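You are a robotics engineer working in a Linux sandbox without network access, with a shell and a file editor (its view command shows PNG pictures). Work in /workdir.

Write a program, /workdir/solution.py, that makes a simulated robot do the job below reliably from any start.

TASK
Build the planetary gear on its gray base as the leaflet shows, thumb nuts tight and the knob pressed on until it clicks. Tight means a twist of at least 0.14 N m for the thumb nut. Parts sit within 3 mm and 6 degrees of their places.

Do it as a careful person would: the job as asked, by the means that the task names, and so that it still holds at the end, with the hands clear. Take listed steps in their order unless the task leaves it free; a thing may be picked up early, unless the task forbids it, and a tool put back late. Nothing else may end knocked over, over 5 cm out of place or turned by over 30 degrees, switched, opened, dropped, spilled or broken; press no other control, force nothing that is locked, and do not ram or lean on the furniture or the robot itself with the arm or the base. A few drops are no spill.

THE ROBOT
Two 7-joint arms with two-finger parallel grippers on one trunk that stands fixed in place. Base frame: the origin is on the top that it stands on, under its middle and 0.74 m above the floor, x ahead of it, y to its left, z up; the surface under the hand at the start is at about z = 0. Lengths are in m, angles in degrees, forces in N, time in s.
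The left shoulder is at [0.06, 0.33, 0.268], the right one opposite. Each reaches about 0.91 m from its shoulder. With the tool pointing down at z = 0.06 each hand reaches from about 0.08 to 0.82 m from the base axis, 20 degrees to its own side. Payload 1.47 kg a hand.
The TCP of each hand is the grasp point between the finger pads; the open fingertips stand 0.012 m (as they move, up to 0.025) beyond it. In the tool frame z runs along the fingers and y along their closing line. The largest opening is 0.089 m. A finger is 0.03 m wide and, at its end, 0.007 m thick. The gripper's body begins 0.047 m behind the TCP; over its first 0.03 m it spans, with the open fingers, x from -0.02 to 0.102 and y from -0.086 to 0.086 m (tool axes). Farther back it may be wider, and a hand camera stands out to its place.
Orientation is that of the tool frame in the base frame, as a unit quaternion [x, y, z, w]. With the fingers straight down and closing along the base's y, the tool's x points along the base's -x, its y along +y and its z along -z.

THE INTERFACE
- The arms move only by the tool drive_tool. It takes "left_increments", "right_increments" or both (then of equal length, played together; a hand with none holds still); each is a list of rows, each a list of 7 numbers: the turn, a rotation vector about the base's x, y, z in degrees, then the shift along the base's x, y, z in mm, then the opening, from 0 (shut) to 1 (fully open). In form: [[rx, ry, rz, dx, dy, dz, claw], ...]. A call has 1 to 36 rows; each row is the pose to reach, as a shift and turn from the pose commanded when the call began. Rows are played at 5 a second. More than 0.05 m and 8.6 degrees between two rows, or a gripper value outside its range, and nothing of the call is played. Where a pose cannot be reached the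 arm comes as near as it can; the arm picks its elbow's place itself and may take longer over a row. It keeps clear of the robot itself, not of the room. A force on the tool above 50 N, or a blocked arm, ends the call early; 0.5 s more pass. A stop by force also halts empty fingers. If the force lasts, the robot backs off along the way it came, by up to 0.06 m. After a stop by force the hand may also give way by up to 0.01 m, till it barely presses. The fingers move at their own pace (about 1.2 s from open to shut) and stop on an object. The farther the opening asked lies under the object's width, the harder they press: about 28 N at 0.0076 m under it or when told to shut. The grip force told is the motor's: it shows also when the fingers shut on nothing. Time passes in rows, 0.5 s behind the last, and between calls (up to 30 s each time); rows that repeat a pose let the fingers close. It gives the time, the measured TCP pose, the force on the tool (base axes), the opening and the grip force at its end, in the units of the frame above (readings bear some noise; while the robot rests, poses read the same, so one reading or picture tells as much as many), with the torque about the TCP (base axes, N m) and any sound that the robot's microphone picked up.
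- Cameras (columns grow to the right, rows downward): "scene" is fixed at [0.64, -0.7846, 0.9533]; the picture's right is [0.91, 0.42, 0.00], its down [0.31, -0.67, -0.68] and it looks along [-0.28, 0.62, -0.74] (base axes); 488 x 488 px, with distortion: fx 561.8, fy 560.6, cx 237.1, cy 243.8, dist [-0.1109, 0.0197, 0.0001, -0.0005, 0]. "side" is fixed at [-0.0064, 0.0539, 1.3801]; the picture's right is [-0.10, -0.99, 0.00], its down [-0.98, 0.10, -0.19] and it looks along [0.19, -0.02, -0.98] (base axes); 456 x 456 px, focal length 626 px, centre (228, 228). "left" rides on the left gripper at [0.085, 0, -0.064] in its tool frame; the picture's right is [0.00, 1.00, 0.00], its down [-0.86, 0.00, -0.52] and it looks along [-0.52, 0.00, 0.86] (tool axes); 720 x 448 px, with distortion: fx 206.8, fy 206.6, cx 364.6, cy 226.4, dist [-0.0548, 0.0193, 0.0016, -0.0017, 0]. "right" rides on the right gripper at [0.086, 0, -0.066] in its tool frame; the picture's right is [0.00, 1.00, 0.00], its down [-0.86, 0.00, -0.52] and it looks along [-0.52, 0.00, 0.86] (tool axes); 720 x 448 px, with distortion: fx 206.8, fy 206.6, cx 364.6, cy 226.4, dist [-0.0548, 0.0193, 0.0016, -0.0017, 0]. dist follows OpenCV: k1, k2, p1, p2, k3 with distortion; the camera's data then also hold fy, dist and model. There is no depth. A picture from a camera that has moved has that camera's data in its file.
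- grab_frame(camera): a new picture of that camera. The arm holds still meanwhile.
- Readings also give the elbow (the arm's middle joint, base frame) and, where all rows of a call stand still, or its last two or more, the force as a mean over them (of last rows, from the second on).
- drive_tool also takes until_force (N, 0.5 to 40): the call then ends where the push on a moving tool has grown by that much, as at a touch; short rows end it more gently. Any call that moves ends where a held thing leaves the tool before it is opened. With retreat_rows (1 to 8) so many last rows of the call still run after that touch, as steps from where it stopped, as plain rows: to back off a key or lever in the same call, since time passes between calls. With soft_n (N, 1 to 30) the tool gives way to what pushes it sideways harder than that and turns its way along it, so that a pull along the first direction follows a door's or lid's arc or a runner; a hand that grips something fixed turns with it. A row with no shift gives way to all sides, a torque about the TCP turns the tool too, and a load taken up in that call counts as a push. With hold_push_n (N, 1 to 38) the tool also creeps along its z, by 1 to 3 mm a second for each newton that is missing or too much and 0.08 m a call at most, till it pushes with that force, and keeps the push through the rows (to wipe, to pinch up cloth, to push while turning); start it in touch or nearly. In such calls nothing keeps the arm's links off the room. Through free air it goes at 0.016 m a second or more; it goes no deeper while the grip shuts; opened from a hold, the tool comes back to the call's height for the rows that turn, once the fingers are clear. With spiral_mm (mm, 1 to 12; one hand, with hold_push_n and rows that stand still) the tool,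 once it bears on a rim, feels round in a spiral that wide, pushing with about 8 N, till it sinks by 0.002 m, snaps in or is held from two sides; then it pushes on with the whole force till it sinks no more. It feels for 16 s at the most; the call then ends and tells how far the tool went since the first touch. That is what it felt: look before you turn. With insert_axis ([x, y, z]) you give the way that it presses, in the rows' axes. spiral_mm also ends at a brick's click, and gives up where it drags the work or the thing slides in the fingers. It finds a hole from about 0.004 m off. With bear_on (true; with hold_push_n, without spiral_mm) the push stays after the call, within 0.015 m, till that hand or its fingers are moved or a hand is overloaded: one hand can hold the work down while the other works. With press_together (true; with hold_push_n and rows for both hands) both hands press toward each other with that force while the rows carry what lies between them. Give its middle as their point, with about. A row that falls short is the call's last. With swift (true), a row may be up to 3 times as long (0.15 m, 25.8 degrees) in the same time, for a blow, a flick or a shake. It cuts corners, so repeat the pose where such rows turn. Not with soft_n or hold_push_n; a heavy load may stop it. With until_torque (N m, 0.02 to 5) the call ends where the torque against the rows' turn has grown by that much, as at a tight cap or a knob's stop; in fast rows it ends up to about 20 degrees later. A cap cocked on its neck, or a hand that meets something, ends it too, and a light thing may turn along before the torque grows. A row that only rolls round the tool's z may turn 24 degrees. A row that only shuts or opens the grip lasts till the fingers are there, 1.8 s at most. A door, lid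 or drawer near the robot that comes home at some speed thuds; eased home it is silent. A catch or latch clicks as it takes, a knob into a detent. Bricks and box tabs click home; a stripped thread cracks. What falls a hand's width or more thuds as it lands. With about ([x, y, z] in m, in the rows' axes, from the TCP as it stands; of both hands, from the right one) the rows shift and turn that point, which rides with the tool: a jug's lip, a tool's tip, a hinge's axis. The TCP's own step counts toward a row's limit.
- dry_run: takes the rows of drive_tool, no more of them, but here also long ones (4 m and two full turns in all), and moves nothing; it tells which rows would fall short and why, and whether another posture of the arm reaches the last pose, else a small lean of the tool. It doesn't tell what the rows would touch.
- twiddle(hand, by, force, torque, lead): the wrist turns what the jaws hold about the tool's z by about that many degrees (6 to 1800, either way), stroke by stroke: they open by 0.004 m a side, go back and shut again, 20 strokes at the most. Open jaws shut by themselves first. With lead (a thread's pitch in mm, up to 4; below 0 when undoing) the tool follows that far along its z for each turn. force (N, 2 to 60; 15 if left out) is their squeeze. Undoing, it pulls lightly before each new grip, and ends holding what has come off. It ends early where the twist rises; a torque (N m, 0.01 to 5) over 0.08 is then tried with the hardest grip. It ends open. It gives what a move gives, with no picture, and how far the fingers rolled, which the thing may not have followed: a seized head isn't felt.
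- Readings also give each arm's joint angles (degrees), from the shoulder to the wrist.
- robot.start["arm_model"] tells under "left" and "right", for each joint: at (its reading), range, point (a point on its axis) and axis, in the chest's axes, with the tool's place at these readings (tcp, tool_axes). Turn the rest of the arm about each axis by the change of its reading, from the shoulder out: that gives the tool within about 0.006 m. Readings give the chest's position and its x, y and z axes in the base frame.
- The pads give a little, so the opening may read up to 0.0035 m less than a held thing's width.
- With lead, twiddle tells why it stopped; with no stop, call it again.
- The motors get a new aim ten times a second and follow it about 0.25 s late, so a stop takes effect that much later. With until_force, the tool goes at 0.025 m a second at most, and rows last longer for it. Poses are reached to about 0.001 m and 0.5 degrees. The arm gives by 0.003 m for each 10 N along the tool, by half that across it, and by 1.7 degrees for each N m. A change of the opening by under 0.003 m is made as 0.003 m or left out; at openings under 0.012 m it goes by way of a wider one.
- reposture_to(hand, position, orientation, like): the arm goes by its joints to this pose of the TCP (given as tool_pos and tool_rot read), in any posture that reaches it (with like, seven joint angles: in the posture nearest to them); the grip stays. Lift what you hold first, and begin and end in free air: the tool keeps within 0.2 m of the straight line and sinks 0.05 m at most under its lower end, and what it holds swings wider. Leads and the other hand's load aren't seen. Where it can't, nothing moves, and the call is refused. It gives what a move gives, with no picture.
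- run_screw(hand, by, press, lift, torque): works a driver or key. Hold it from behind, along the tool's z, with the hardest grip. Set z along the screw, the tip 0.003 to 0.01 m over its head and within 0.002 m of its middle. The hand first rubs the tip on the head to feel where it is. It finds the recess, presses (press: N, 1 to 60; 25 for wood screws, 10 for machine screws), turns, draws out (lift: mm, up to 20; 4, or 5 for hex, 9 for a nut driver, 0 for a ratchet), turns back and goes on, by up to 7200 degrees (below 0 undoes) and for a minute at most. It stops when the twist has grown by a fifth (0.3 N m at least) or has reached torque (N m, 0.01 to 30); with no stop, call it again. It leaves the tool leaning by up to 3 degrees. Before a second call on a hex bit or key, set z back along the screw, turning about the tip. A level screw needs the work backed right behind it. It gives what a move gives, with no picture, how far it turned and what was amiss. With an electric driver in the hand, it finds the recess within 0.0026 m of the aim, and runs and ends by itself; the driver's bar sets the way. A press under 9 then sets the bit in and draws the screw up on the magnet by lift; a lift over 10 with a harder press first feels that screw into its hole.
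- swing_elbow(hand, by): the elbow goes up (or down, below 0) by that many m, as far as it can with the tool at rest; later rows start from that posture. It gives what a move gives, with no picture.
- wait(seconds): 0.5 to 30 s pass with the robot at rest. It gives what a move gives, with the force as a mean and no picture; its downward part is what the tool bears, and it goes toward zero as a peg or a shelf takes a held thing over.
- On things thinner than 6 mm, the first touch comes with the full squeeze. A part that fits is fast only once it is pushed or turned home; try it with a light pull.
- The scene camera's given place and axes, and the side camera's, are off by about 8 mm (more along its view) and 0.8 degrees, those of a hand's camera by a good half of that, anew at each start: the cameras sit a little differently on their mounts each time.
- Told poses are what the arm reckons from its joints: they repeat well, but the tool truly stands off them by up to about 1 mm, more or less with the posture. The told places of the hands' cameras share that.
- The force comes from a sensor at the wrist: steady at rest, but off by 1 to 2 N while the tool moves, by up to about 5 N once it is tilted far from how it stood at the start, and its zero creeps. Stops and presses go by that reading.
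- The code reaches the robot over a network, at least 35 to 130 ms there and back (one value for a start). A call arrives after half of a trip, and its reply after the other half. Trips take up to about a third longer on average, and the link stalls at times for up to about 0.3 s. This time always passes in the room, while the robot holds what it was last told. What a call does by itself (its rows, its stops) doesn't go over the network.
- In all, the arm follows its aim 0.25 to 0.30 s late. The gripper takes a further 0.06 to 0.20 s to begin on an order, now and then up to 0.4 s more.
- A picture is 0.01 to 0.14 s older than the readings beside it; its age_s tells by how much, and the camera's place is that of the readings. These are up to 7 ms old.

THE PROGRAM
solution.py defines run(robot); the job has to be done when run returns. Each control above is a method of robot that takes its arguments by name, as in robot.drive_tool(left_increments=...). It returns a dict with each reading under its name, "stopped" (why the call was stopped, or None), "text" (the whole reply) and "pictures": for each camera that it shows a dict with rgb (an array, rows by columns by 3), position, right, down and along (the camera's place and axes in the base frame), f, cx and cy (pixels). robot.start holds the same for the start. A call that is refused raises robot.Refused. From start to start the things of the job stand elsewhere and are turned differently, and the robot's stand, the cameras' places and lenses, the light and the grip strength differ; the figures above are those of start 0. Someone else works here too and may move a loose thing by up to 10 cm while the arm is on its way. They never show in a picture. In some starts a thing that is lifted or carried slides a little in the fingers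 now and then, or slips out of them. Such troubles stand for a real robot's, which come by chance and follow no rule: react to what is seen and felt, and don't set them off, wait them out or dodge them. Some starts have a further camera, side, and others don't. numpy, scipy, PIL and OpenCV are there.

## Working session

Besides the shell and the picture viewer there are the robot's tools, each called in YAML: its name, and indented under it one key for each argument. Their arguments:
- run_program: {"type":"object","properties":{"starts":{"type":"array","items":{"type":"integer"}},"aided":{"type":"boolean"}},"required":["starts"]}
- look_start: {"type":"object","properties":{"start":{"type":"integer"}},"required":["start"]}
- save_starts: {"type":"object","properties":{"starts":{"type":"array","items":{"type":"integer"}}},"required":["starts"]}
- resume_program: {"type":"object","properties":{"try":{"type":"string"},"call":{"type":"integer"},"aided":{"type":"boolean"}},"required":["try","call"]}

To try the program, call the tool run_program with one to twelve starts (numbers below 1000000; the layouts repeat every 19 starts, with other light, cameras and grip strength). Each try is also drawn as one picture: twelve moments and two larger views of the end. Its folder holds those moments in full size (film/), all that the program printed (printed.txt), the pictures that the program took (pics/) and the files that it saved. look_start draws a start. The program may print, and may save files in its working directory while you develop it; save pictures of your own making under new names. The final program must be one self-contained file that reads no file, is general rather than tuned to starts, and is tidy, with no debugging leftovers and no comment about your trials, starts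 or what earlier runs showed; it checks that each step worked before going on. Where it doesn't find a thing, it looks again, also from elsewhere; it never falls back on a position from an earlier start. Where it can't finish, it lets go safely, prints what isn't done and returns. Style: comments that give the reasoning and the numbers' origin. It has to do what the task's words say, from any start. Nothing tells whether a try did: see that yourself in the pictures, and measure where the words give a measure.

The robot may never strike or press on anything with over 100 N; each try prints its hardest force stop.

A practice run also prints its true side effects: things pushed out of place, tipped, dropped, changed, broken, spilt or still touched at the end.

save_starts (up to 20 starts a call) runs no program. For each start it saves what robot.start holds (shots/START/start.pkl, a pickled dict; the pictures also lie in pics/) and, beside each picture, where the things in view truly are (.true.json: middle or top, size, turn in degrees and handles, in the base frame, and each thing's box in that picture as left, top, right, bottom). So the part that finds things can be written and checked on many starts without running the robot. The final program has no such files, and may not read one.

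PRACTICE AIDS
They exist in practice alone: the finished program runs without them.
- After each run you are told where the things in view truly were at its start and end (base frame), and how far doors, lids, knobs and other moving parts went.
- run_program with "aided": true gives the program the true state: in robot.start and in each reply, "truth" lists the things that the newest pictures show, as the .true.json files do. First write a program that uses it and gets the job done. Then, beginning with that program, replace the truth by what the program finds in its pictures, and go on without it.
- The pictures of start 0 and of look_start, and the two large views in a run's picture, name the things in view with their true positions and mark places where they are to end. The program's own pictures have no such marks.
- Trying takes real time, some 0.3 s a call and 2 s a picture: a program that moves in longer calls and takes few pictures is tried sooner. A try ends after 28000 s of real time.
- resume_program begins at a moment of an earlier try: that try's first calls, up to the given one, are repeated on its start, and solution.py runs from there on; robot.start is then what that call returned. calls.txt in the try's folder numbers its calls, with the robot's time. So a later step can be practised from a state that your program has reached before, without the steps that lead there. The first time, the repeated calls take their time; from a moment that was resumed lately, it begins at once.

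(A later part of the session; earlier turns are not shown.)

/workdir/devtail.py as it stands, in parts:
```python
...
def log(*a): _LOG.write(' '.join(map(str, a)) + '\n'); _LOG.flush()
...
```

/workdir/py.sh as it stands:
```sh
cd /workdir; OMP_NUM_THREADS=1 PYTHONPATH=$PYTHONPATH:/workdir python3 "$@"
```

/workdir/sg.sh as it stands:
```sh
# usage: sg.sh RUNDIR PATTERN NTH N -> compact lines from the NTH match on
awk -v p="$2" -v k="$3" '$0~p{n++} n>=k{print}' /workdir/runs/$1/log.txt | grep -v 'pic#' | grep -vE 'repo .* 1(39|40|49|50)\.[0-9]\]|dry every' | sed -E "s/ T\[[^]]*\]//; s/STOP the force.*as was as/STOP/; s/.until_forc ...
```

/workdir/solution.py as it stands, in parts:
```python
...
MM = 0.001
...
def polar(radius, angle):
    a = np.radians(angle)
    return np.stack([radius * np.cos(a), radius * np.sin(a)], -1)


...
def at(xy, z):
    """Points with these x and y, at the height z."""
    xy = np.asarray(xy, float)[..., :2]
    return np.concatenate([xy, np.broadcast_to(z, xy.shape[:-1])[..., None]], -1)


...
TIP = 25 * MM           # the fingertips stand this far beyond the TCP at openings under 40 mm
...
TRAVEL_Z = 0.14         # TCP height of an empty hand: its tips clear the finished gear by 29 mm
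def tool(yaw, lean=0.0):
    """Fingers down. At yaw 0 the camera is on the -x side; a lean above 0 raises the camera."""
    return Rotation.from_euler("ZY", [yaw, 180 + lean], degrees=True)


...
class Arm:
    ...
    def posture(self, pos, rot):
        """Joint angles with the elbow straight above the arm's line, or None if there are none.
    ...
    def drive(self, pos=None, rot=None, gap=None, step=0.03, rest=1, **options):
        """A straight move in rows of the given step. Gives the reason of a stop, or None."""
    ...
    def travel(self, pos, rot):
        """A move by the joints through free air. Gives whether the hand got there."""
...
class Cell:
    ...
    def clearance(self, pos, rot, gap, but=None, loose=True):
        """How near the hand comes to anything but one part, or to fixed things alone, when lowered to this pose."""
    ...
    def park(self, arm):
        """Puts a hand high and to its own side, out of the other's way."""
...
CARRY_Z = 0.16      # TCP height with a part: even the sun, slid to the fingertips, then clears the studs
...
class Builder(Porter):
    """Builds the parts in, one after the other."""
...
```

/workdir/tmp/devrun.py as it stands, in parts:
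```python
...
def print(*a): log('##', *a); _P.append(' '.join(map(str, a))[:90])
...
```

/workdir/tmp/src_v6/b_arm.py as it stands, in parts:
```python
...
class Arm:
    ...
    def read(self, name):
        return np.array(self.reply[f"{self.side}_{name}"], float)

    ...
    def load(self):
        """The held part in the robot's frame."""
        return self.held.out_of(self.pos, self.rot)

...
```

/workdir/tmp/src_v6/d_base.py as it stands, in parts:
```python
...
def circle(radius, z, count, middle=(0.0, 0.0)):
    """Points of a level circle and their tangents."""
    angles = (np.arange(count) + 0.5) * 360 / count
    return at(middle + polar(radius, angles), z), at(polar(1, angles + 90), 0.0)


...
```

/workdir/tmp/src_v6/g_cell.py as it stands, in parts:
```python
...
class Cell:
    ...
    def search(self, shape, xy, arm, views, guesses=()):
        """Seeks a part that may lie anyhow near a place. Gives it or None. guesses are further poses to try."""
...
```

```bash
cd /workdir && for d in runs/04[235]_*; do echo $d $(awk '/^#F/{if(cur!="")printf "%s:%d ", cur, n; cur=substr($2,1,3); n=0} /^ *[0-9]+ (driv|repo)/{n++} END{printf "%s:%d", cur, n}' $d/log.txt | tr ' ' '\n' | awk -F: '$2>24' | tr '\n' ' '); done; sh sg.sh 043_start116 '^#F bearing' 1 62 | cut -c1-90
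```

```text
runs/042_start100 bea:75
runs/042_start101
runs/042_start102
runs/042_start103
runs/042_start104 bea:55 rin:30
runs/042_start105 bea:28
runs/042_start106
runs/042_start107
runs/042_start108
runs/042_start109 bea:74 bea:47
runs/043_start110 bea:76 bea:75 bea:26 car:31
runs/043_start111 bea:75 bea:75 bea:26 car:31
runs/043_start112 car:51 car:51 car:51
runs/043_start113 bea:25 car:51
runs/043_start114 bea:34
runs/043_start115 bea:74 bea:71
runs/043_start116 bea:74 bea:75 bea:75 bea:75 bea:41 car:50
runs/043_start117 bea:37
runs/043_start118
runs/045_start70 bea:28 bus:28 bus:31 bus:49
runs/045_start71 bea:34 bus:31 bus:41 pla:36
runs/045_start78 pin:27 pin:58 bus:54 pla:27 pla:41 pla:34 pla:41 pla:39 pla:25
runs/045_start79 bea:74 pin:28 bus:54 bus:32 pla:28
#F bearing bea[450 215]69 kno[134 -117]89 thu[448 117]74 spa[453 457]76 car[346 539]64 bus
  70 driv l 117 [450.2 215.3 51.2] y164.9 F[0.0 -0.1 0.5] g36.3 {uf5}  
  72 driv l 119 [450.1 215.3 30.5] y164.9 F[0.0 0.1 0.5] g36.3 {uf4}  
  73 driv l 120 [450.0 215.3 30.6] y164.9 F[-0.2 0.0 0.6] g22.1   
  74 driv l 122 [450.5 214.9 50.6] y164.9 F[-0.2 0.2 0.0] g22.1 {uf9}  
  75 driv l 124 [450.6 215.3 160.5] y164.9 F[-0.1 0.1 0.2] g22.1   
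  76 repo l 126 [315.3 278.6 159.7] y179.9 F[-0.2 0.1 0.1] g22.1   
  77 driv l 128 [313.5 278.2 78.7] y179.9 F[-0.2 0.1 0.3] g22.1   
#H bear pic 33 took [0.0 0.0 0.0] 
#B True
  79 driv l 130 [315.1 279.2 52.0] y-180.0 F[-0.2 0.0 0.2] g22.1 {uf4}  
  80 driv l 133 [315.1 279.3 47.5] y-180.0 F[0.2 0.2 0.7] g22.1 {uf2} STOP 
#H bear pic 34 took [0.0 0.0 0.0] 
  82 driv l 134 [315.0 279.2 50.5] y-180.0 F[-0.2 0.0 -0.2] g22.1   
  83 driv l 135 [313.9 278.2 49.3] y-180.0 F[0.0 0.0 0.1] g22.1   
  84 driv l 136 [314.1 278.2 48.4] y-180.0 F[0.0 0.1 0.7] g22.1 {uf2} STOP 
#H bear pic 35 took [0.0 0.0 0.0] 
  86 driv l 138 [314.0 278.3 51.2] y-180.0 F[-0.1 -0.2 0.1] g22.1   
  87 driv l 139 [314.9 279.3 51.1] y-180.0 F[-0.2 0.0 0.1] g22.1   
  88 driv l 141 [314.8 279.5 47.8] y-180.0 F[-0.3 0.3 0.3] g22.1 {uf2} STOP 
#H bear pic 36 took [0.0 0.0 0.0] 
  90 driv l 142 [314.3 279.3 50.4] y-180.0 F[-1.1 -0.3 -0.1] g22.1   
  91 driv l 143 [315.6 278.5 50.1] y-180.0 F[-0.2 0.1 0.1] g22.1   
  92 driv l 145 [315.4 278.5 48.0] y-180.0 F[0.1 0.4 0.5] g22.1 {uf2} STOP 
#H bear pic 37 took [0.0 0.0 0.0] 
  94 driv l 146 [315.0 278.7 50.8] y-180.0 F[-0.1 0.1 0.1] g22.1   
  95 driv l 147 [313.4 278.1 50.7] y-180.0 F[-0.1 0.0 0.0] g22.1   
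  96 driv l 148 [313.4 278.1 48.6] y-180.0 F[0.0 -0.1 0.7] g22.1 {uf2} STOP 
#H bear pic 38 took [0.0 0.0 0.0] 
  98 driv l 149 [313.2 278.7 51.7] y-180.0 F[0.0 0.0 0.0] g22.1   
  99 driv l 150 [316.1 279.7 50.6] y-180.0 F[-0.2 -0.2 0.3] g22.1   
 100 driv l 153 [315.7 279.5 47.3] y-180.0 F[-0.3 0.3 0.5] g22.1 {uf2} STOP 
#H bear pic 39 took [0.0 0.0 0.0] 
 102 driv l 154 [315.7 279.4 50.5] y-180.0 F[-0.2 0.1 0.2] g22.1   
 103 driv l 155 [314.0 277.4 48.6] y-180.0 F[-0.2 0.0 0.2] g22.1   
 104 driv l 156 [314.2 277.4 48.3] y-180.0 F[-0.4 0.2 0.8] g22.1 {uf2} STOP 
#H bear pic 40 took [0.0 0.0 0.0] 
 106 driv l 157 [314.2 277.3 51.4] y-180.0 F[0.0 0.3 0.5] g22.1   
 107 driv l 158 [313.3 280.9 50.4] y-180.0 F[0.0 0.0 0.1] g22.1   
 108 driv l 160 [313.4 279.5 48.0] y-180.0 F[0.3 -0.1 0.5] g22.1 {uf2} STOP 
#H bear pic 41 took [0.0 0.0 0.0] 
 110 driv l 161 [314.2 280.0 50.8] y-180.0 F[-0.1 0.2 0.3] g22.1   
 111 driv l 162 [315.8 278.4 50.6] y-180.0 F[-0.1 0.0 0.3] g22.1   
 112 driv l 164 [315.5 278.6 47.9] y-180.0 F[-0.3 0.2 0.5] g22.1 {uf2} STOP 
#H bear pic 42 took [0.0 0.0 0.0] 
 114 driv l 166 [315.5 278.7 51.5] y-180.0 F[-0.2 0.0 -0.1] g22.1   
 115 driv l 167 [313.5 278.2 49.3] y-180.0 F[-0.3 0.0 0.3] g22.1   
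 116 driv l 168 [313.0 278.4 48.2] y-180.0 F[-0.1 0.1 1.0] g22.1 {uf2} STOP 
#H bear pic 43 took [0.0 0.0 0.0] 
 118 driv l 169 [312.5 278.4 51.6] y-180.0 F[-0.1 0.2 0.3] g22.1   
 119 driv l 170 [316.0 279.6 49.8] y-180.0 F[-0.2 0.1 0.3] g22.1   
 120 driv l 173 [315.8 280.4 47.1] y-180.0 F[-0.5 -0.4 0.7] g22.1 {uf2} STOP 
#H bear pic 44 took [0.0 0.0 0.0] 
 122 driv l 174 [315.3 280.6 49.8] y-180.0 F[0.0 0.0 0.4] g22.1   
 123 driv l 175 [315.2 277.1 49.5] y179.7 F[-0.1 0.2 0.4] g22.1   
 124 driv l 176 [315.4 277.1 48.5] y179.7 F[0.1 -0.1 0.5] g22.1 {uf2} STOP 
#H bear pic 45 took [0.0 0.0 0.0] 
 126 driv l 177 [315.3 276.9 51.6] y179.7 F[0.0 0.1 0.2] g22.1   
 127 driv l 178 [312.7 280.0 50.6] y-179.8 F[-0.1 0.0 0.1] g22.1   
 128 driv l 180 [313.0 280.0 48.2] y-179.9 F[0.1 -0.1 0.4] g22.1 {uf2} STOP 
#H bear pic 46 took [0.0 0.0 0.0] 
 130 driv l 181 [312.8 279.9 51.3] y-179.9 F[-0.1 0.0 0.2] g22.1   
```

```bash
cd /workdir && cat > tmp/t47.py <<'E'
import re,glob,sys,numpy as np
import cv2
runs=sys.argv[1:]
W=260; ims=[]
for D in runs:
    L=open('/workdir/runs/%s/log.txt'%D).read().split('\n')
    b=[l for l in L if l.startswith('#B start')][0]; b=np.array(re.findall(r'-?[\d.]+',b)[:2],float)
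    att=[]
    for l in L:
        if l.startswith('#F'):
            if not l.startswith('#F bear'): break
            att.append([])
        elif att and "'until_force': 2}" in l:
            m=re.search(r'\[(\S+) (\S+) (\S+)\] y(\S+) F\[(\S+) (\S+) (\S+)\]',l); v=np.array(m.groups(),float)
            if np.hypot(*(v[:2]-b))<6: att[-1].append(v)
    for k,a in enumerate(att):
        if len(a)<2: continue
        im=np.full((W,W,3),255,np.uint8)
        cv2.line(im,(0,W//2),(W,W//2),(200,200,200)); cv2.line(im,(W//2,0),(W//2,W),(200,200,200))
        for v in a:
            p=(int(W/2+(v[0]-b[0])*42),int(W/2-(v[1]-b[1])*42)); d=48.5-v[2]
            col=(0,0,255) if d>3 else (0,120,0) if d>0.8 else (0,0,0)
            cv2.circle(im,p,2,col,-1); cv2.putText(im,'%.1f'%d,(p[0]+2,p[1]-2),0,0.35,col,1)
        cv2.putText(im,'%s #%d y%.0f'%(D[-3:],k,a[0][3]),(3,12),0,0.45,(255,0,0),1); cv2.rectangle(im,(0,0),(W-1,W-1),(0,0,0)); ims.append(im)
while len(ims)%6: ims.append(0*ims[0])
cv2.imwrite('/workdir/tmp/a.png',np.vstack([np.hstack(ims[i:i+6]) for i in range(0,len(ims),6)]))
E
sh py.sh tmp/t47.py 043_start116 043_start110 043_start111 043_start115 042_start109 042_start100 042_start104 045_start79
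```

```text
(no output)
```

View /workdir/tmp/a.png

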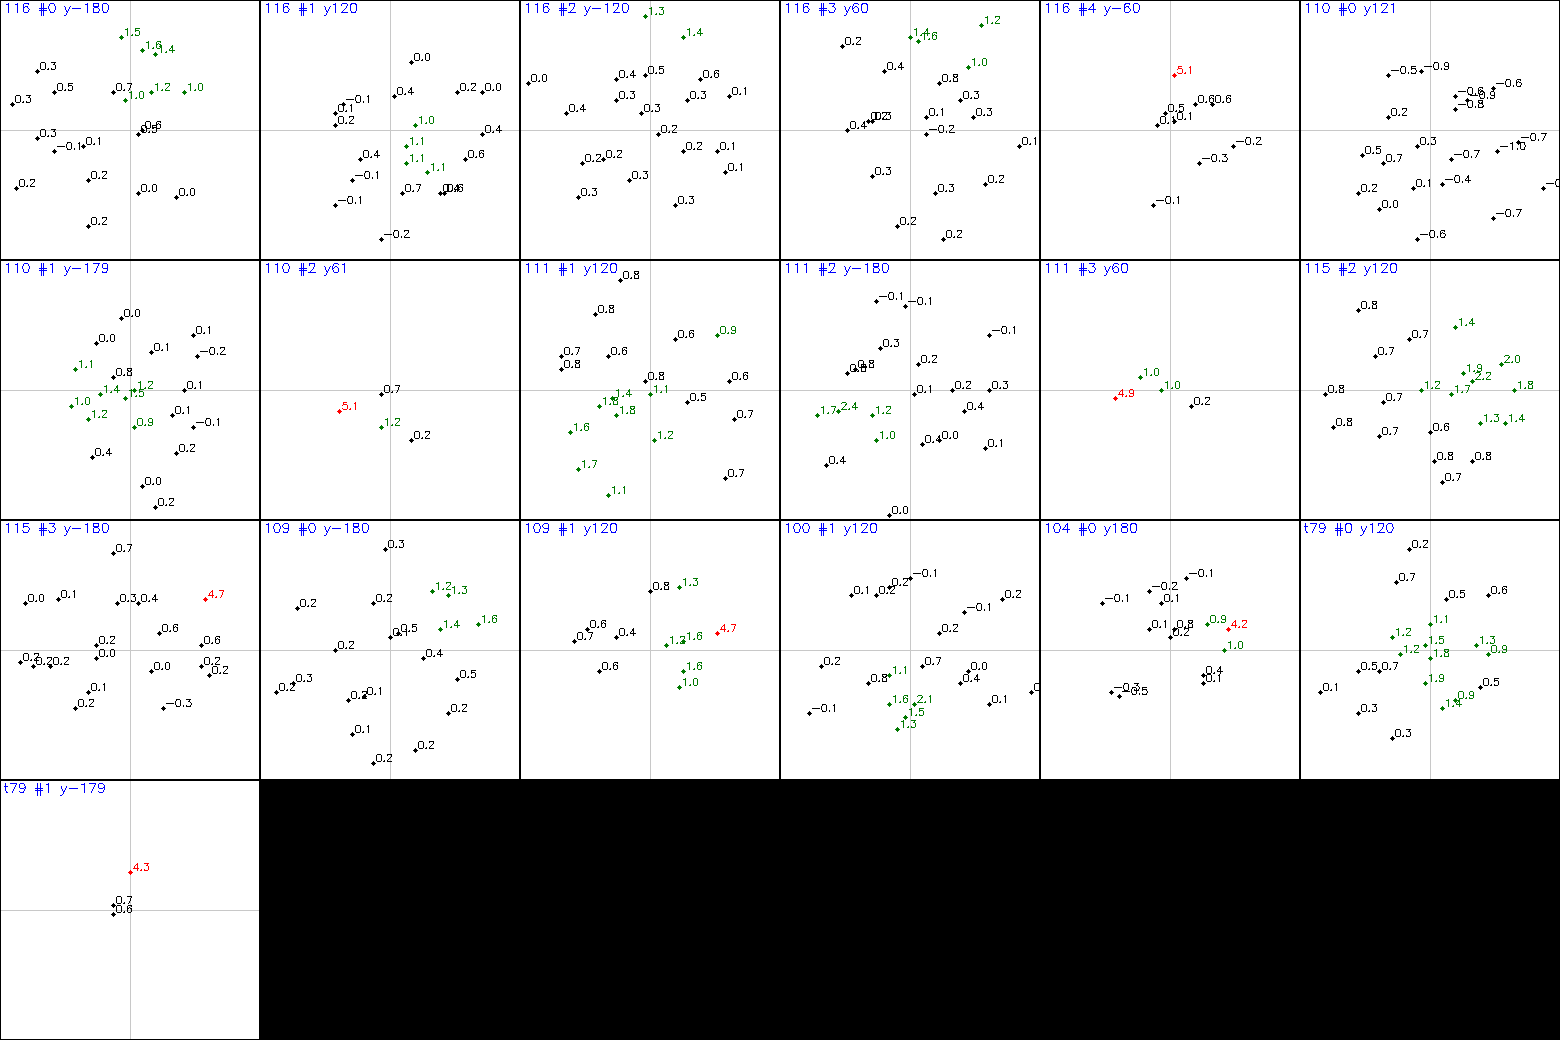

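```bash
cd /workdir && cat > tmp/t48.py <<'E'
import re,glob,sys,numpy as np
key=sys.argv[1]
for D in sorted(sum((glob.glob('/workdir/runs/%s*'%r) for r in sys.argv[2:]),[])):
    L=open(D+'/log.txt').read().split('\n'); on=False; out=[]
    for l in L:
        if l.startswith('#B start') or l.startswith('#B now'): b=np.array(re.findall(r'-?[\d.]+',l)[:2],float)
        if l.startswith('#F'):
            on=l.startswith('#F '+key)
            if on: out.append([])
        elif on and "'until_force': 8}" in l:
            m=re.search(r'\[(\S+) (\S+) (\S+)\] y(\S+) F\[(\S+) (\S+) (\S+)\]',l); v=np.array(m.groups(),float)
            out[-1].append('%.1f,%.1f,%.1f:%.1f'%(*(v[:2]-b),v[3],v[2]))
    for a in out:
        if len(a)>=1: print(D[-3:],len(a),' '.join(a) if len(a)>2 else a[-1])
E
sh py.sh tmp/t48.py carrier 042 043
```

```text
100 1 0.5,-0.4,134.6:76.8
101 1 -0.1,-0.5,104.4:77.1
102 1 -0.1,-0.4,-164.9:76.7
103 2 -0.6,1.1,135.1:76.9
104 1 1.1,0.2,134.7:76.8
105 1 0.7,0.3,105.1:77.3
106 2 0.1,0.5,90.1:77.2
107 1 0.0,-0.7,135.2:77.3
108 1 -0.1,0.4,135.6:77.1
109 1 0.2,0.4,165.3:77.5
110 7 -0.2,-0.6,91.4:88.2 -0.4,-0.6,91.0:87.9 0.1,-0.8,90.9:88.1 -0.6,-0.4,90.9:87.9 0.3,-0.5,91.6:88.3 0.1,-0.6,90.5:87.5 -0.6,-0.6,91.0:76.2
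111 7 -0.3,-1.4,105.3:88.4 0.0,-1.8,105.3:87.9 -0.1,-1.7,105.3:87.6 0.4,-0.7,105.2:88.9 0.6,-1.3,106.3:89.1 -0.3,-2.0,104.8:87.3 -0.8,-1.4,105.2:77.4
112 12 0.7,-0.7,-179.9:91.6 1.2,-0.7,-180.0:91.4 1.7,-0.2,-180.0:91.4 0.7,-0.1,-180.0:91.7 1.2,-1.0,-179.0:91.0 0.8,-0.3,179.0:91.2 0.8,-1.8,-180.0:91.0 1.1,0.3,-180.0:91.2 2.2,-0.2,180.0:90.8 0.4,-0.1,-179.7:90.8 0.6,0.1,-178.7:90.6 1.0,-0.2,178.9:90.4
112 12 -0.1,0.3,90.2:91.7 0.3,-0.5,90.2:91.9 0.7,-0.8,90.2:91.7 -0.7,0.1,90.2:91.8 0.6,0.5,91.0:92.2 0.1,-0.3,89.7:91.5 0.6,0.0,90.2:91.4 1.0,-0.4,90.2:91.4 0.8,-1.1,90.6:91.4 0.6,1.1,90.2:91.7 -0.8,0.6,91.6:91.1 0.0,-0.4,88.7:90.3
112 12 0.7,-1.1,-164.7:109.3 -0.3,-0.1,-164.7:88.9 1.6,-0.5,-164.7:89.9 -0.5,-0.2,-164.7:88.3 0.2,-0.1,-164.1:88.9 -0.6,0.4,-165.1:88.2 0.8,-1.5,-164.7:89.9 -0.4,0.5,-164.7:88.2 3.2,-0.4,-164.7:90.3 -1.1,0.0,-164.8:88.6 1.0,-0.7,-163.3:89.2 -0.3,0.2,-165.9:88.0
112 1 0.1,0.0,-74.6:77.1
113 12 0.1,-0.3,179.8:92.0 0.7,-0.5,-179.8:91.6 1.0,-0.4,-179.7:91.4 -1.0,0.4,179.8:90.5 0.4,-0.3,-179.2:91.0 0.5,-0.4,179.5:90.6 -0.6,-0.7,180.0:90.3 0.3,0.7,-180.0:89.9 1.3,-0.1,-179.5:89.6 -1.1,-0.6,-180.0:89.2 0.1,-0.1,-178.2:89.1 -0.5,-0.4,178.7:88.7
113 1 0.6,-0.5,150.6:77.5
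114 1 0.2,-0.3,120.2:76.7
116 12 0.5,0.9,-153.6:88.7 0.3,0.7,-153.8:88.9 0.4,0.4,-153.8:90.3 0.0,0.3,-153.8:89.3 0.1,0.3,-153.2:89.6 0.6,0.0,-154.5:89.3 0.8,-0.7,-154.0:90.1 0.2,1.0,-153.7:88.4 0.8,1.1,-154.2:88.6 -0.3,0.1,-153.8:89.0 0.5,0.0,-152.3:89.1 0.5,0.7,-155.0:88.3
116 4 0.0,1.0,134.8:88.0 -0.5,0.5,135.0:89.1 0.6,0.6,135.0:88.8 -0.2,0.8,135.0:77.4
117 1 0.7,0.7,164.9:77.5
118 1 0.8,1.1,90.3:76.8
```

```bash
cd /workdir && sh sg.sh 045_start79 '^#D bushing' 2 58 | cut -c1-130
```

```text
#D bushing [308.4 169.0 90.7]
 434 driv l 813 [308.8 169.0 150.6] y150.5 F[0.2 0.7 -0.1] g0.0   
## The bushing: it slipped out of the fingers.
#S bush pic 133 at [309 169] 4 views 7s [307.4 162.2 30.9] tilt 15 m0.64 TRUE [-0.4 0.8 -0.9] yaw 0 tilt 16
#D hemmed False bottom 18.6 asked 1.0 room 2.1
#F bushing bus[308 165]64
 444 driv l 837 [305.3 157.2 84.0] y-155.3 F[0.1 1.1 0.0] g25.9 {uf5}  
 446 driv l 841 [305.8 155.9 50.9] y-153.2 F[-0.1 0.9 -0.1] g25.9 {uf4}  
 447 driv l 843 [307.2 154.3 51.7] y-153.1 F[2.3 -1.5 0.2] g11.5   
 448 driv l 845 [306.3 155.8 70.8] y-153.2 F[0.0 1.0 -0.4] g11.5 {uf9}  
 449 driv l 847 [306.0 156.2 160.1] y-153.2 F[0.2 0.9 -0.1] g11.5   
 450 repo l 849 [297.0 149.8 159.7] y129.3 F[0.1 0.9 -0.1] g11.5   
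 451 driv l 851 [297.9 149.9 114.2] y129.4 F[0.1 0.8 0.2] g11.5   
#H bush pic 135 took [0.0 0.0 0.0] TRUE [0.6 0.1 -1.2] yaw 0 tilt 5
#B True
 453 driv l 853 [296.6 149.9 87.0] y129.8 F[0.1 1.0 -0.1] g11.5 {uf4}  
 454 driv l 857 [297.9 149.7 58.5] y129.3 F[-0.3 1.4 -0.2] g11.5 {uf8} STOP 
#H bush pic 136 took [0.0 0.0 0.0] TRUE [0.5 -0.8 -0.5] yaw 0 tilt 0
 456 driv l 875 [297.9 150.4 55.8] y129.7 F[0.4 2.1 8.2] g11.5 {'spiral': 2  [('the left tool went since the first touch', [-
#H bush pic 137 took [0.0 0.0 0.0] TRUE [0.4 -0.3 0.2] yaw 0 tilt 11
 458 driv l 876 [297.6 151.1 56.3] y129.2 F[1.3 0.6 2.3] g11.2   
 459 driv l 877 [296.3 149.6 56.9] y129.2 F[0.3 0.8 -0.3] g11.2   
 460 driv l 878 [296.4 149.3 56.4] y129.7 F[0.4 1.3 0.7] g11.2 {uf8} STOP 
#H bush pic 138 took [0.0 0.0 0.0] TRUE [1.1 -0.5 0.6] yaw 0 tilt 10
 462 driv l 896 [296.9 148.6 54.1] y128.9 F[0.5 -0.6 6.6] g11.2 {'spiral': 3  [('the left tool went since the first touch', [
#H bush pic 139 took [-0.1 -0.0 4.6] TRUE [0.5 -0.5 0.9] yaw 0 tilt 19
 464 driv l 897 [294.8 149.9 54.4] y129.4 F[-0.1 1.0 2.4] g11.2   
 465 driv l 898 [296.9 150.8 55.3] y129.4 F[-0.1 1.0 -0.3] g11.2   
 466 driv l 900 [297.0 150.2 54.6] y129.4 F[-0.8 1.6 1.3] g11.2 {uf8} STOP 
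#H bush pic 140 took [0.0 0.0 0.0] TRUE [0.5 -0.2 -4.2] yaw 0 tilt 19
 468 driv l 912 [292.7 154.7 48.1] y129.9 F[-0.9 1.2 0.7] g11.5 {'spiral': 4 STOP it sank and bears again, or is held from tw
 469 driv l 913 [292.7 154.6 48.1] y129.9 F[-0.6 1.1 0.0] g18.7   
 470 driv l 915 [292.6 154.6 93.2] y129.9 F[0.0 1.1 0.2] g18.7   
#C bush pic 141 NOT TRUE [-3.7 4.0 -0.0] yaw 0 tilt 0
## The bushing: it doesn't seem to sit in its place.
 472 driv l 917 [292.6 154.5 93.0] y129.9 F[0.0 1.0 0.2] g25.6   
 473 driv l 918 [292.9 154.5 138.6] y129.9 F[-0.4 0.9 0.0] g25.6   
 474 driv l 919 [293.2 154.4 140.7] y129.9 F[-0.1 1.0 0.1] g25.6   
#B now [313.5 179.3 0.0] 0.39
#S bush pic 149 at [297 150] 4 views 7s [294.8 151.9 31.1] tilt 11 m0.46 TRUE [-1.8 2.1 -3.1] yaw 0 tilt 0
#D hemmed False bottom 19.4 asked 2.0 room 8.9
#F bushing bus[294 153]46
 492 driv l 958 [297.2 149.0 84.3] y143.8 F[-0.1 1.1 0.2] g25.6 {uf5}  
 494 driv l 962 [297.1 149.5 52.1] y149.3 F[-0.3 1.3 0.4] g25.6 {uf4}  
 495 driv l 964 [297.1 149.5 52.2] y149.3 F[-0.5 1.4 0.8] g11.9   
 496 driv l 966 [296.7 149.3 72.5] y149.3 F[0.0 1.3 0.1] g11.9 {uf9}  
 497 driv l 968 [296.8 148.9 160.5] y149.3 F[0.2 1.0 0.4] g11.9   
 498 repo l 969 [296.9 149.6 159.6] y173.9 F[0.2 1.6 0.0] g11.9   
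 499 driv l 970 [297.9 150.5 114.4] y174.0 F[-0.3 1.5 0.1] g11.9   
#H bush pic 151 took [0.0 0.0 0.0] TRUE [-0.2 -0.5 -2.8] yaw 0 tilt 11
#B True
 501 driv l 972 [297.7 149.7 86.1] y174.0 F[-0.1 1.1 0.3] g11.9 {uf4}  
 502 driv l 977 [299.0 149.0 53.3] y174.0 F[0.0 1.3 -0.2] g11.9 {uf8} STOP 
#H bush pic 152 took [0.0 0.0 0.0] TRUE [-1.3 -0.0 -2.7] yaw 0 tilt 4
 504 driv l 994 [300.2 149.5 47.7] y173.7 F[0.3 0.6 6.1] g11.5 {'spiral': 2  [('the left tool went since the first touch', [0
 505 driv l 996 [299.8 149.7 47.7] y173.6 F[-0.1 1.1 0.4] g18.7   
 506 driv l 998 [299.6 149.9 90.3] y174.2 F[0.1 1.0 0.1] g18.7   
#C bush pic 153 NOT TRUE [0.2 0.0 -0.0] yaw 0 tilt 0
```

```bash
cd /workdir && sh sg.sh 045_start78 '^#D pin' 1 75 | cut -c1-120
```

```text
#D pin [332.6 272.8 101.3]
 119 driv l 200 [331.8 273.1 161.6] y164.6 F[0.1 0.2 -0.4] g0.0   
## The pin: it slipped out of the fingers.
#S pin pic 44 at [332 273] 4 views 15s [344.4 266.3 21.3] tilt 82 m0.29 TRUE [4.6 -5.3 0.7] yaw 0 tilt 90
#F pin pin[385 128]0
 130 driv l 234 [385.2 128.5 92.2] y149.9 F[0.3 -0.2 0.0] g22.1 {uf5}  
 132 driv l 240 [385.9 128.3 47.0] y149.9 F[0.6 -0.2 0.0] g22.1 {uf4}  
 133 driv l 242 [385.9 128.3 47.0] y149.4 F[0.4 -0.3 -0.2] g8.1   
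 134 driv l 244 [385.7 127.4 67.8] y149.4 F[0.4 0.2 -0.3] g8.1 {uf9}  
 135 driv l 245 [385.5 128.0 159.7] y149.4 F[0.3 0.1 -0.5] g8.1   
 136 repo l 247 [297.4 310.3 160.0] y-150.2 F[0.2 -0.1 0.2] g0.0  STOP the held thing left the tool; the commanded pose 
## The pin: it slipped out of the fingers.
 137 repo l 248 [297.4 310.3 160.1] y-150.2 F[0.3 -0.2 0.2] g0.0  STOP the held thing left the tool; the commanded pose 
## The pin: stopped (left hand): the held thing left the tool; the commanded pose is now the measured one.
 138 repo l 251 [269.5 621.1 380.2] y29.3 F[0.4 0.1 -0.3] g0.0   
 143 repo r 268 [269.4 -419.8 380.2] y1.9 F[-0.1 0.5 0.3] g88.9   
 148 repo l 279 [499.3 90.9 151.0] y0.1 F[0.6 0.1 0.0] g0.0   
#S pin pic 63 at [314 280] 4 views 17s [298.1 278.8 20.2] tilt 90 m0.48 TRUE [1.9 -0.8 1.8] yaw 0 tilt 90
#D hemmed True bottom 16.1 asked 2.5 room 1.1
#F pin pin[296 256]48
 175 driv l 343 [295.9 258.7 67.0] y-95.7 F[0.2 -0.5 -0.7] g14.0 {uf5}  
## The pin: it is no longer where it was seen.
 177 driv l 344 [296.0 258.6 67.1] y-95.7 F[1.0 -0.1 -0.4] g20.8   
 178 driv l 346 [295.6 258.5 112.5] y-95.8 F[0.4 -0.4 -0.7] g20.8   
 179 driv l 347 [295.6 257.9 139.8] y-95.7 F[0.3 -0.2 -0.4] g20.8   
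#S pin pic 68 at [298 279] 4 views 14s [352.8 245.6 24.3] tilt 88 m0.59 TRUE [-4.8 0.4 -2.3] yaw 0 tilt 90
#D hemmed False bottom 19.4 asked 3.5 room 11.4
#F pin pin[335 261]59
 189 driv l 382 [372.3 228.8 70.6] y-40.9 F[0.4 0.0 -1.4] g20.8 {uf5}  
 191 driv l 385 [373.7 231.0 47.7] y-35.0 F[0.5 -0.1 -1.4] g20.8 {uf4}  
 192 driv l 387 [373.6 231.0 47.7] y-35.2 F[0.3 -0.1 -1.4] g8.1   
 193 driv l 389 [373.6 231.2 67.4] y-35.2 F[0.3 0.0 -1.6] g8.1 {uf9}  
 194 driv l 390 [373.2 230.8 160.7] y-35.2 F[0.6 0.0 -1.6] g8.1   
 195 repo l 395 [308.2 290.7 159.8] y120.1 F[0.5 -0.3 -0.9] g8.1   
 196 driv l 397 [308.6 290.2 97.4] y120.8 F[0.4 0.0 -1.0] g8.1   
#H pin pic 70 took [0.0 0.0 0.0] TRUE [-0.1 1.7 -4.0] yaw 0 tilt 3
#B True
 198 driv l 399 [308.6 289.9 71.3] y120.3 F[0.4 -0.2 -0.4] g8.1 {uf4} STOP 
 199 driv l 400 [308.8 289.8 71.1] y120.3 F[0.2 -0.5 0.2] g8.1 {uf8} STOP 
#H pin pic 71 took [0.0 0.0 0.0] TRUE [-1.3 2.7 -3.9] yaw 0 tilt 1
 201 driv l 418 [309.5 289.7 66.0] y119.6 F[0.8 -2.0 7.9] g7.5 {'spiral': 2  [('the left tool went since the first touch
#H pin pic 72 took [0.0 0.0 0.0] TRUE [-1.5 2.7 1.3] yaw 0 tilt 2
 203 driv l 419 [307.9 291.0 66.3] y119.0 F[0.3 -0.3 -0.5] g7.5   
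 204 driv l 420 [310.1 289.9 68.4] y120.5 F[0.4 -0.2 -1.0] g7.5   
 205 driv l 422 [310.7 289.6 66.0] y120.5 F[0.4 -0.3 -0.6] g8.1 {uf8} STOP 
#H pin pic 73 took [0.0 0.0 0.0] TRUE [-2.3 1.9 1.2] yaw 0 tilt 2
 207 driv l 439 [310.0 291.4 60.5] y121.8 F[0.1 -1.8 6.6] g8.1 {'spiral': 3  [('the left tool went since the first touch
#H pin pic 74 took [0.0 0.0 0.0] TRUE [-1.1 1.4 6.7] yaw 0 tilt 2
 209 driv l 440 [309.5 292.5 60.9] y121.8 F[0.3 -0.4 -0.3] g8.1   
 210 driv l 441 [309.0 291.2 62.8] y120.0 F[0.4 -0.4 -1.3] g8.1   
 211 driv l 443 [310.2 291.0 60.8] y120.0 F[0.3 -0.3 -0.6] g8.1 {uf8} STOP 
#H pin pic 75 took [0.2 0.1 6.8] TRUE [-1.8 1.7 6.5] yaw 0 tilt 3
 213 driv l 455 [312.3 288.7 49.9] y122.3 F[0.1 0.2 0.2] g8.1 {'spiral': 4 STOP it sank and bears again, or is held from
 214 driv l 456 [312.3 288.7 49.9] y122.3 F[0.4 -0.2 -0.8] g14.8   
 215 driv l 458 [312.5 288.3 95.3] y122.3 F[0.6 -0.3 -0.8] g14.8   
#C pin pic 76 [0.0 0.0 -0.0] m0.31 ok TRUE [1.0 -0.6 0.0] yaw 0 tilt 0
 217 driv l 459 [313.2 288.4 141.1] y122.3 F[0.7 -0.2 -0.5] g14.8   
#B now [313.6 280.4 0.0] 0.18
 226 repo l 472 [269.8 621.0 380.1] y29.2 F[0.3 0.1 0.2] g14.8   
 235 repo r 495 [270.1 -420.3 379.8] y2.1 F[0.4 0.7 0.6] g88.9   
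#S pin pic 97 at [314 280] 4 views 15s [292.1 278.0 22.6] tilt 89 m0.37 TRUE [0.9 -0.0 -0.6] yaw 0 tilt 90
#D hemmed True bottom 18.0 asked 0.5 room -0.4
 263 driv l 561 [301.1 250.0 139.9] y150.7 F[0.6 0.1 -0.3] g0.0   
 264 driv l 568 [300.4 250.0 50.5] y150.1 F[0.7 -0.3 0.0] g0.0 {uf2} STOP 
 265 driv l 573 [256.1 248.9 42.7] y150.1 F[2.4 0.5 2.6] g0.0 {'hold_push_n': 3}  
 266 driv l 576 [255.0 250.1 138.5] y150.2 F[0.7 0.1 -0.3] g0.0   
## The pin: it had to be drawn out of a tight spot.
#B now [313.6 280.5 0.0] 0.23
#S pin pic 105 at [247 278] 4 views 14s [284.8 278.9 22.0] tilt 91 m0.45 TRUE [1.2 -0.9 -0.0] yaw 0 tilt 90
#D hemmed False bottom 17.6 asked 1.5 room 5.7
#F pin pin[286 302]45
 284 driv l 625 [283.5 255.1 66.7] y88.1 F[0.5 -0.3 -0.2] g22.1 {uf5}  
 286 driv l 628 [283.8 254.2 43.5] y87.0 F[0.7 -0.1 -0.2] g22.1 {uf4}  
 287 driv l 630 [283.8 254.2 43.5] y87.0 F[0.7 -0.3 -0.1] g8.1   
 288 driv l 632 [283.6 254.2 63.7] y87.0 F[0.8 0.0 -0.6] g8.1 {uf9}  
```

```bash
cd /workdir && grep -c 'left the tool' runs/0{36,37,38,42,43,45}_*/log.txt | grep -v ':0' | tr '\n' ' '; echo; grep -B3 -A1 '## .*stopped (' runs/0{36,37,38,42,43,45}_*/log.txt | sed -E "s/ T\[[^]]*\]//" | cut -c6-150 | head -40
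```

```text
runs/036_start63/log.txt:2 runs/036_start64/log.txt:1 runs/036_start66/log.txt:2 runs/036_start71/log.txt:3 runs/036_start78/log.txt:1 runs/037_start82/log.txt:1 runs/037_start83/log.txt:2 runs/037_start85/log.txt:3 runs/037_start97/log.txt:3 runs/038_start82/log.txt:1 runs/042_start106/log.txt:1 runs/042_start107/log.txt:3 runs/043_start112/log.txt:3 runs/043_start113/log.txt:1 runs/043_start114/log.txt:1 runs/043_start115/log.txt:2 runs/045_start71/log.txt:1 runs/045_start78/log.txt:3 
045_start78/log.txt- 136 repo l 247 [297.4 310.3 160.0] y-150.2 F[0.2 -0.1 0.2] g0.0  STOP the held thing left the tool; the commanded pose i [('
045_start78/log.txt-## The pin: it slipped out of the fingers.
045_start78/log.txt- 137 repo l 248 [297.4 310.3 160.1] y-150.2 F[0.3 -0.2 0.2] g0.0  STOP the held thing left the tool; the commanded pose i 
045_start78/log.txt:## The pin: stopped (left hand): the held thing left the tool; the commanded pose is now the measured one.
045_start78/log.txt- 138 repo l 251 [269.5 621.1 380.2] y29.3 F[0.4 0.1 -0.3] g0.0   
```

```bash
cd /workdir && cat > tmp/reach.py <<'E'
def run(robot):
    b = Builder(robot); arm = b.left; b.base = np.array([.314, .28]); b.park(b.right)
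    out = open('map.txt', 'w')
    for bear in (-44,):
      for d in (0.085, 0.098, 0.115):
        xy = arm.shoulder[:2] + polar(d, bear)
        for lean in (-40, -30, 30, 45, 55):
            row = ''
            for off in (-75, -60, -45, -30, -15, 0, 15, 30, 45, 60, 75):
                rot = tool(bear + off + (180 if lean < 0 else 0), lean)
                pos = at(xy, 0.0135 + 4 * MM * abs(math.sin(math.radians(lean)))) - rot.apply([-11 * np.sign(lean) * MM, 0, TIP])
                room = b.clearance(pos, rot, 0.034, loose=False) * 1000
                if arm.posture(pos, rot) is None or arm.posture(at(pos, CARRY_Z), rot) is None: c = 'p'
                elif not arm.travel(at(pos, TRAVEL_Z), rot): c = 'R'
                else:
                    r = robot.dry_run(left_increments=[[0, 0, 0, *map(float, (pos - arm.aim) / MM), 0.5]])['text']
                    c = '+' if 'would fall short' not in r else 'a' if 'another posture' in r else 'x'
                row += ' %s%-4.0f' % (c, room)
            out.write('b%d d%.0f lean %3d %s\n' % (bear, d * 1000, lean, row)); out.flush()
E
cat src/*.py tmp/reach.py > solution.py
```

```text
(no output)
```

run_program:
  starts: [78]
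  aided: true

```text
start 78: the program ran to its end; ended at 57 s after 105 calls; force stops 0; side effects: none; picture: runs/046_start78/film.png
truly, at the start (base frame, m): ball bearing middle [0.45, 0.216, 0.006], turned -40.0 degrees; planet pin middle [0.387, 0.129, 0.029], turned -90.0 degrees; flanged bushing middle [0.471, 0.404, 0.01], turned 0.0 degrees; planet gear middle [0.362, -0.067, 0.01], turned 18.0 degrees; tall spacer middle [0.536, -0.066, 0.013], turned 81.0 degrees; planet pin middle [0.387, 0.089, 0.029], turned -90.0 degrees; flanged bushing middle [0.195, 0.035, 0.01], turned -80.0 degrees; planet gear middle [0.485, 0.003, 0.01], turned -11.0 degrees; tall spacer middle [0.452, 0.458, 0.013], turned 2.0 degrees; planet pin middle [0.387, 0.049, 0.029], turned -90.0 degrees; flanged bushing middle [0.317, 0.122, 0.01], turned -2.0 degrees; planet gear middle [0.131, 0.262, 0.01], turned -162.0 degrees; tall spacer middle [0.231, 0.069, 0.013], turned 155.0 degrees; sun gear middle [0.246, 0.151, 0.032], turned 35.0 degrees; ring gear middle [0.169, 0.506, 0.009], turned -135.0 degrees; carrier plate middle [0.343, 0.541, 0.009], turned -105.0 degrees
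truly, at the end (base frame, m): ball bearing middle [0.45, 0.216, 0.006], turned -40.0 degrees; planet pin middle [0.387, 0.129, 0.029], turned -90.0 degrees; flanged bushing middle [0.471, 0.404, 0.01], turned 0.0 degrees; planet gear middle [0.362, -0.067, 0.01], turned 18.0 degrees; tall spacer middle [0.536, -0.066, 0.013], turned 81.0 degrees; planet pin middle [0.387, 0.089, 0.029], turned -90.0 degrees; flanged bushing middle [0.195, 0.035, 0.01], turned -80.0 degrees; planet gear middle [0.485, 0.003, 0.01], turned -11.0 degrees; tall spacer middle [0.452, 0.458, 0.013], turned 2.0 degrees; planet pin middle [0.387, 0.049, 0.029], turned -90.0 degrees; flanged bushing middle [0.317, 0.122, 0.01], turned -2.0 degrees; planet gear middle [0.131, 0.262, 0.01], turned -162.0 degrees; tall spacer middle [0.231, 0.069, 0.013], turned 155.0 degrees; sun gear middle [0.246, 0.151, 0.032], turned 35.0 degrees; ring gear middle [0.169, 0.506, 0.009], turned -135.0 degrees; carrier plate middle [0.343, 0.541, 0.009], turned -105.0 degrees
```

```bash
cd /workdir && cat runs/046_start78/map.txt; sh py.sh - <<'E'
import pickle
s=pickle.load(open('/workdir/shots/0/start.pkl','rb')); print(s['arm_model']['left']['range'])
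E
```

```text
b-44 d85 lean -40  R-19  R-14  R-14  R-11  +-7   +-1   x-7   R-11  R-14  R-14  R-19 
b-44 d85 lean -30  p-32  p-17  p-16  p-14  +-10  x-4   R-10  p-14  p-16  p-17  p-32 
b-44 d85 lean  30  p-32  p-18  p-28  p-36  p-42  p-45  p-42  p-36  p-28  p-18  p-32 
b-44 d85 lean  45  R-16  R-13  p-13  p-10  p-10  p-11  p-10  p-10  p-13  R-13  R-16 
b-44 d85 lean  55  p-15  p-11  p-10  p-6   p-2   p4    p-2   p-6   p-10  p-11  p-15 
b-44 d98 lean -40  R-10  R-1   R-1   +2    +6    +12   +6    x2    R-1   R-1   R-10 
b-44 d98 lean -30  p-23  p-7   p-3   x-1   +3    +9    x3    R-1   p-3   p-7   p-23 
b-44 d98 lean  30  p-23  p-7   p-16  R-24  p-30  p-32  p-30  R-24  p-16  p-7   p-23 
b-44 d98 lean  45  R-6   R-0   p0    p3    p3    p2    p3    p3    p0    R-0   R-6  
b-44 d98 lean  55  p-8   p2    p3    p6    p11   p17   p11   p6    p3    p2    p-2  
b-44 d115 lean -40  R4    x16   +16   +18   +23   +28   +23   +18   x16   R16   R4   
b-44 d115 lean -30  p-9   R7    x14   +16   +20   +25   +20   +16   x14   R7    p-9  
b-44 d115 lean  30  p-9   R7    R0    R-7   p-13  p-15  p-13  R-7   R0    R7    p-9  
b-44 d115 lean  45  R8    x17   +17   p20   p20   p19   p20   p20   x17   R17   R8   
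b-44 d115 lean  55  p-14  p10   p20   p23   p28   p33   p28   p23   p20   p19   p15  
[[-175.0, 175.0], [-116.0, 118.0], [-175.0, 175.0], [-3.0, 181.0], [-175.0, 175.0], [-95.0, 178.0], [-175.0, 175.0]]
```

```bash
cd /workdir && cat > tmp/reach.py <<'E'
def run(robot):
    b = Builder(robot); arm = b.left; b.base = np.array([.314, .28]); b.park(b.right)
    out = open('map.txt', 'w'); print(arm.shoulder, file=out)
    xy = np.array([.1294, .2613])
    for gap in (0.089, 0.027):
      arm.drive(gap=gap)
      for lean in (-40, -30):
        for yaw in (111.4, 121.4, 126.4, 131.4, 136.4, 141.4, 146.4, 151.4):
            rot = tool(yaw, lean)
            pos = at(xy, 0.0135 + 4 * MM * abs(math.sin(math.radians(lean)))) - rot.apply([-11 * np.sign(lean) * MM, 0, TIP])
            if not arm.travel(at(pos, TRAVEL_Z), rot): print(lean, yaw, 'R', file=out); continue
            r = robot.dry_run(left_increments=[[0, 0, 0, *map(float, (pos - arm.aim) / MM), 0.5]])['text']
            r2 = robot.dry_run(left_increments=[[0, 0, 0, *map(float, (pos - arm.aim) / MM * k / 5), 0.4] for k in range(1, 6)])['text']
            print(gap, lean, yaw, np.round(pos * 1000), arm.read('joint angles'), r[42:110], '|', r2[28:60], file=out); out.flush()
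E
cat src/*.py tmp/reach.py > solution.py
```

```text
(no output)
```

run_program:
  starts: [78]
  aided: true

```text
start 78: the program ran to its end; ended at 46 s after 99 calls; force stops 0; side effects: none; picture: runs/047_start78/film.png
truly, at the start (base frame, m): ball bearing middle [0.45, 0.216, 0.006], turned -40.0 degrees; planet pin middle [0.387, 0.129, 0.029], turned -90.0 degrees; flanged bushing middle [0.471, 0.404, 0.01], turned 0.0 degrees; planet gear middle [0.362, -0.067, 0.01], turned 18.0 degrees; tall spacer middle [0.536, -0.066, 0.013], turned 81.0 degrees; planet pin middle [0.387, 0.089, 0.029], turned -90.0 degrees; flanged bushing middle [0.195, 0.035, 0.01], turned -80.0 degrees; planet gear middle [0.485, 0.003, 0.01], turned -11.0 degrees; tall spacer middle [0.452, 0.458, 0.013], turned 2.0 degrees; planet pin middle [0.387, 0.049, 0.029], turned -90.0 degrees; flanged bushing middle [0.317, 0.122, 0.01], turned -2.0 degrees; planet gear middle [0.131, 0.262, 0.01], turned -162.0 degrees; tall spacer middle [0.231, 0.069, 0.013], turned 155.0 degrees; sun gear middle [0.246, 0.151, 0.032], turned 35.0 degrees; ring gear middle [0.169, 0.506, 0.009], turned -135.0 degrees; carrier plate middle [0.343, 0.541, 0.009], turned -105.0 degrees
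truly, at the end (base frame, m): ball bearing middle [0.45, 0.216, 0.006], turned -40.0 degrees; planet pin middle [0.387, 0.129, 0.029], turned -90.0 degrees; flanged bushing middle [0.471, 0.404, 0.01], turned 0.0 degrees; planet gear middle [0.362, -0.067, 0.01], turned 18.0 degrees; tall spacer middle [0.536, -0.066, 0.013], turned 81.0 degrees; planet pin middle [0.387, 0.089, 0.029], turned -90.0 degrees; flanged bushing middle [0.195, 0.035, 0.01], turned -80.0 degrees; planet gear middle [0.485, 0.003, 0.01], turned -11.0 degrees; tall spacer middle [0.452, 0.458, 0.013], turned 2.0 degrees; planet pin middle [0.387, 0.049, 0.029], turned -90.0 degrees; flanged bushing middle [0.317, 0.122, 0.01], turned -2.0 degrees; planet gear middle [0.131, 0.262, 0.01], turned -162.0 degrees; tall spacer middle [0.231, 0.069, 0.013], turned 155.0 degrees; sun gear middle [0.246, 0.151, 0.032], turned 35.0 degrees; ring gear middle [0.169, 0.506, 0.009], turned -135.0 degrees; carrier plate middle [0.343, 0.541, 0.009], turned -105.0 degrees
```

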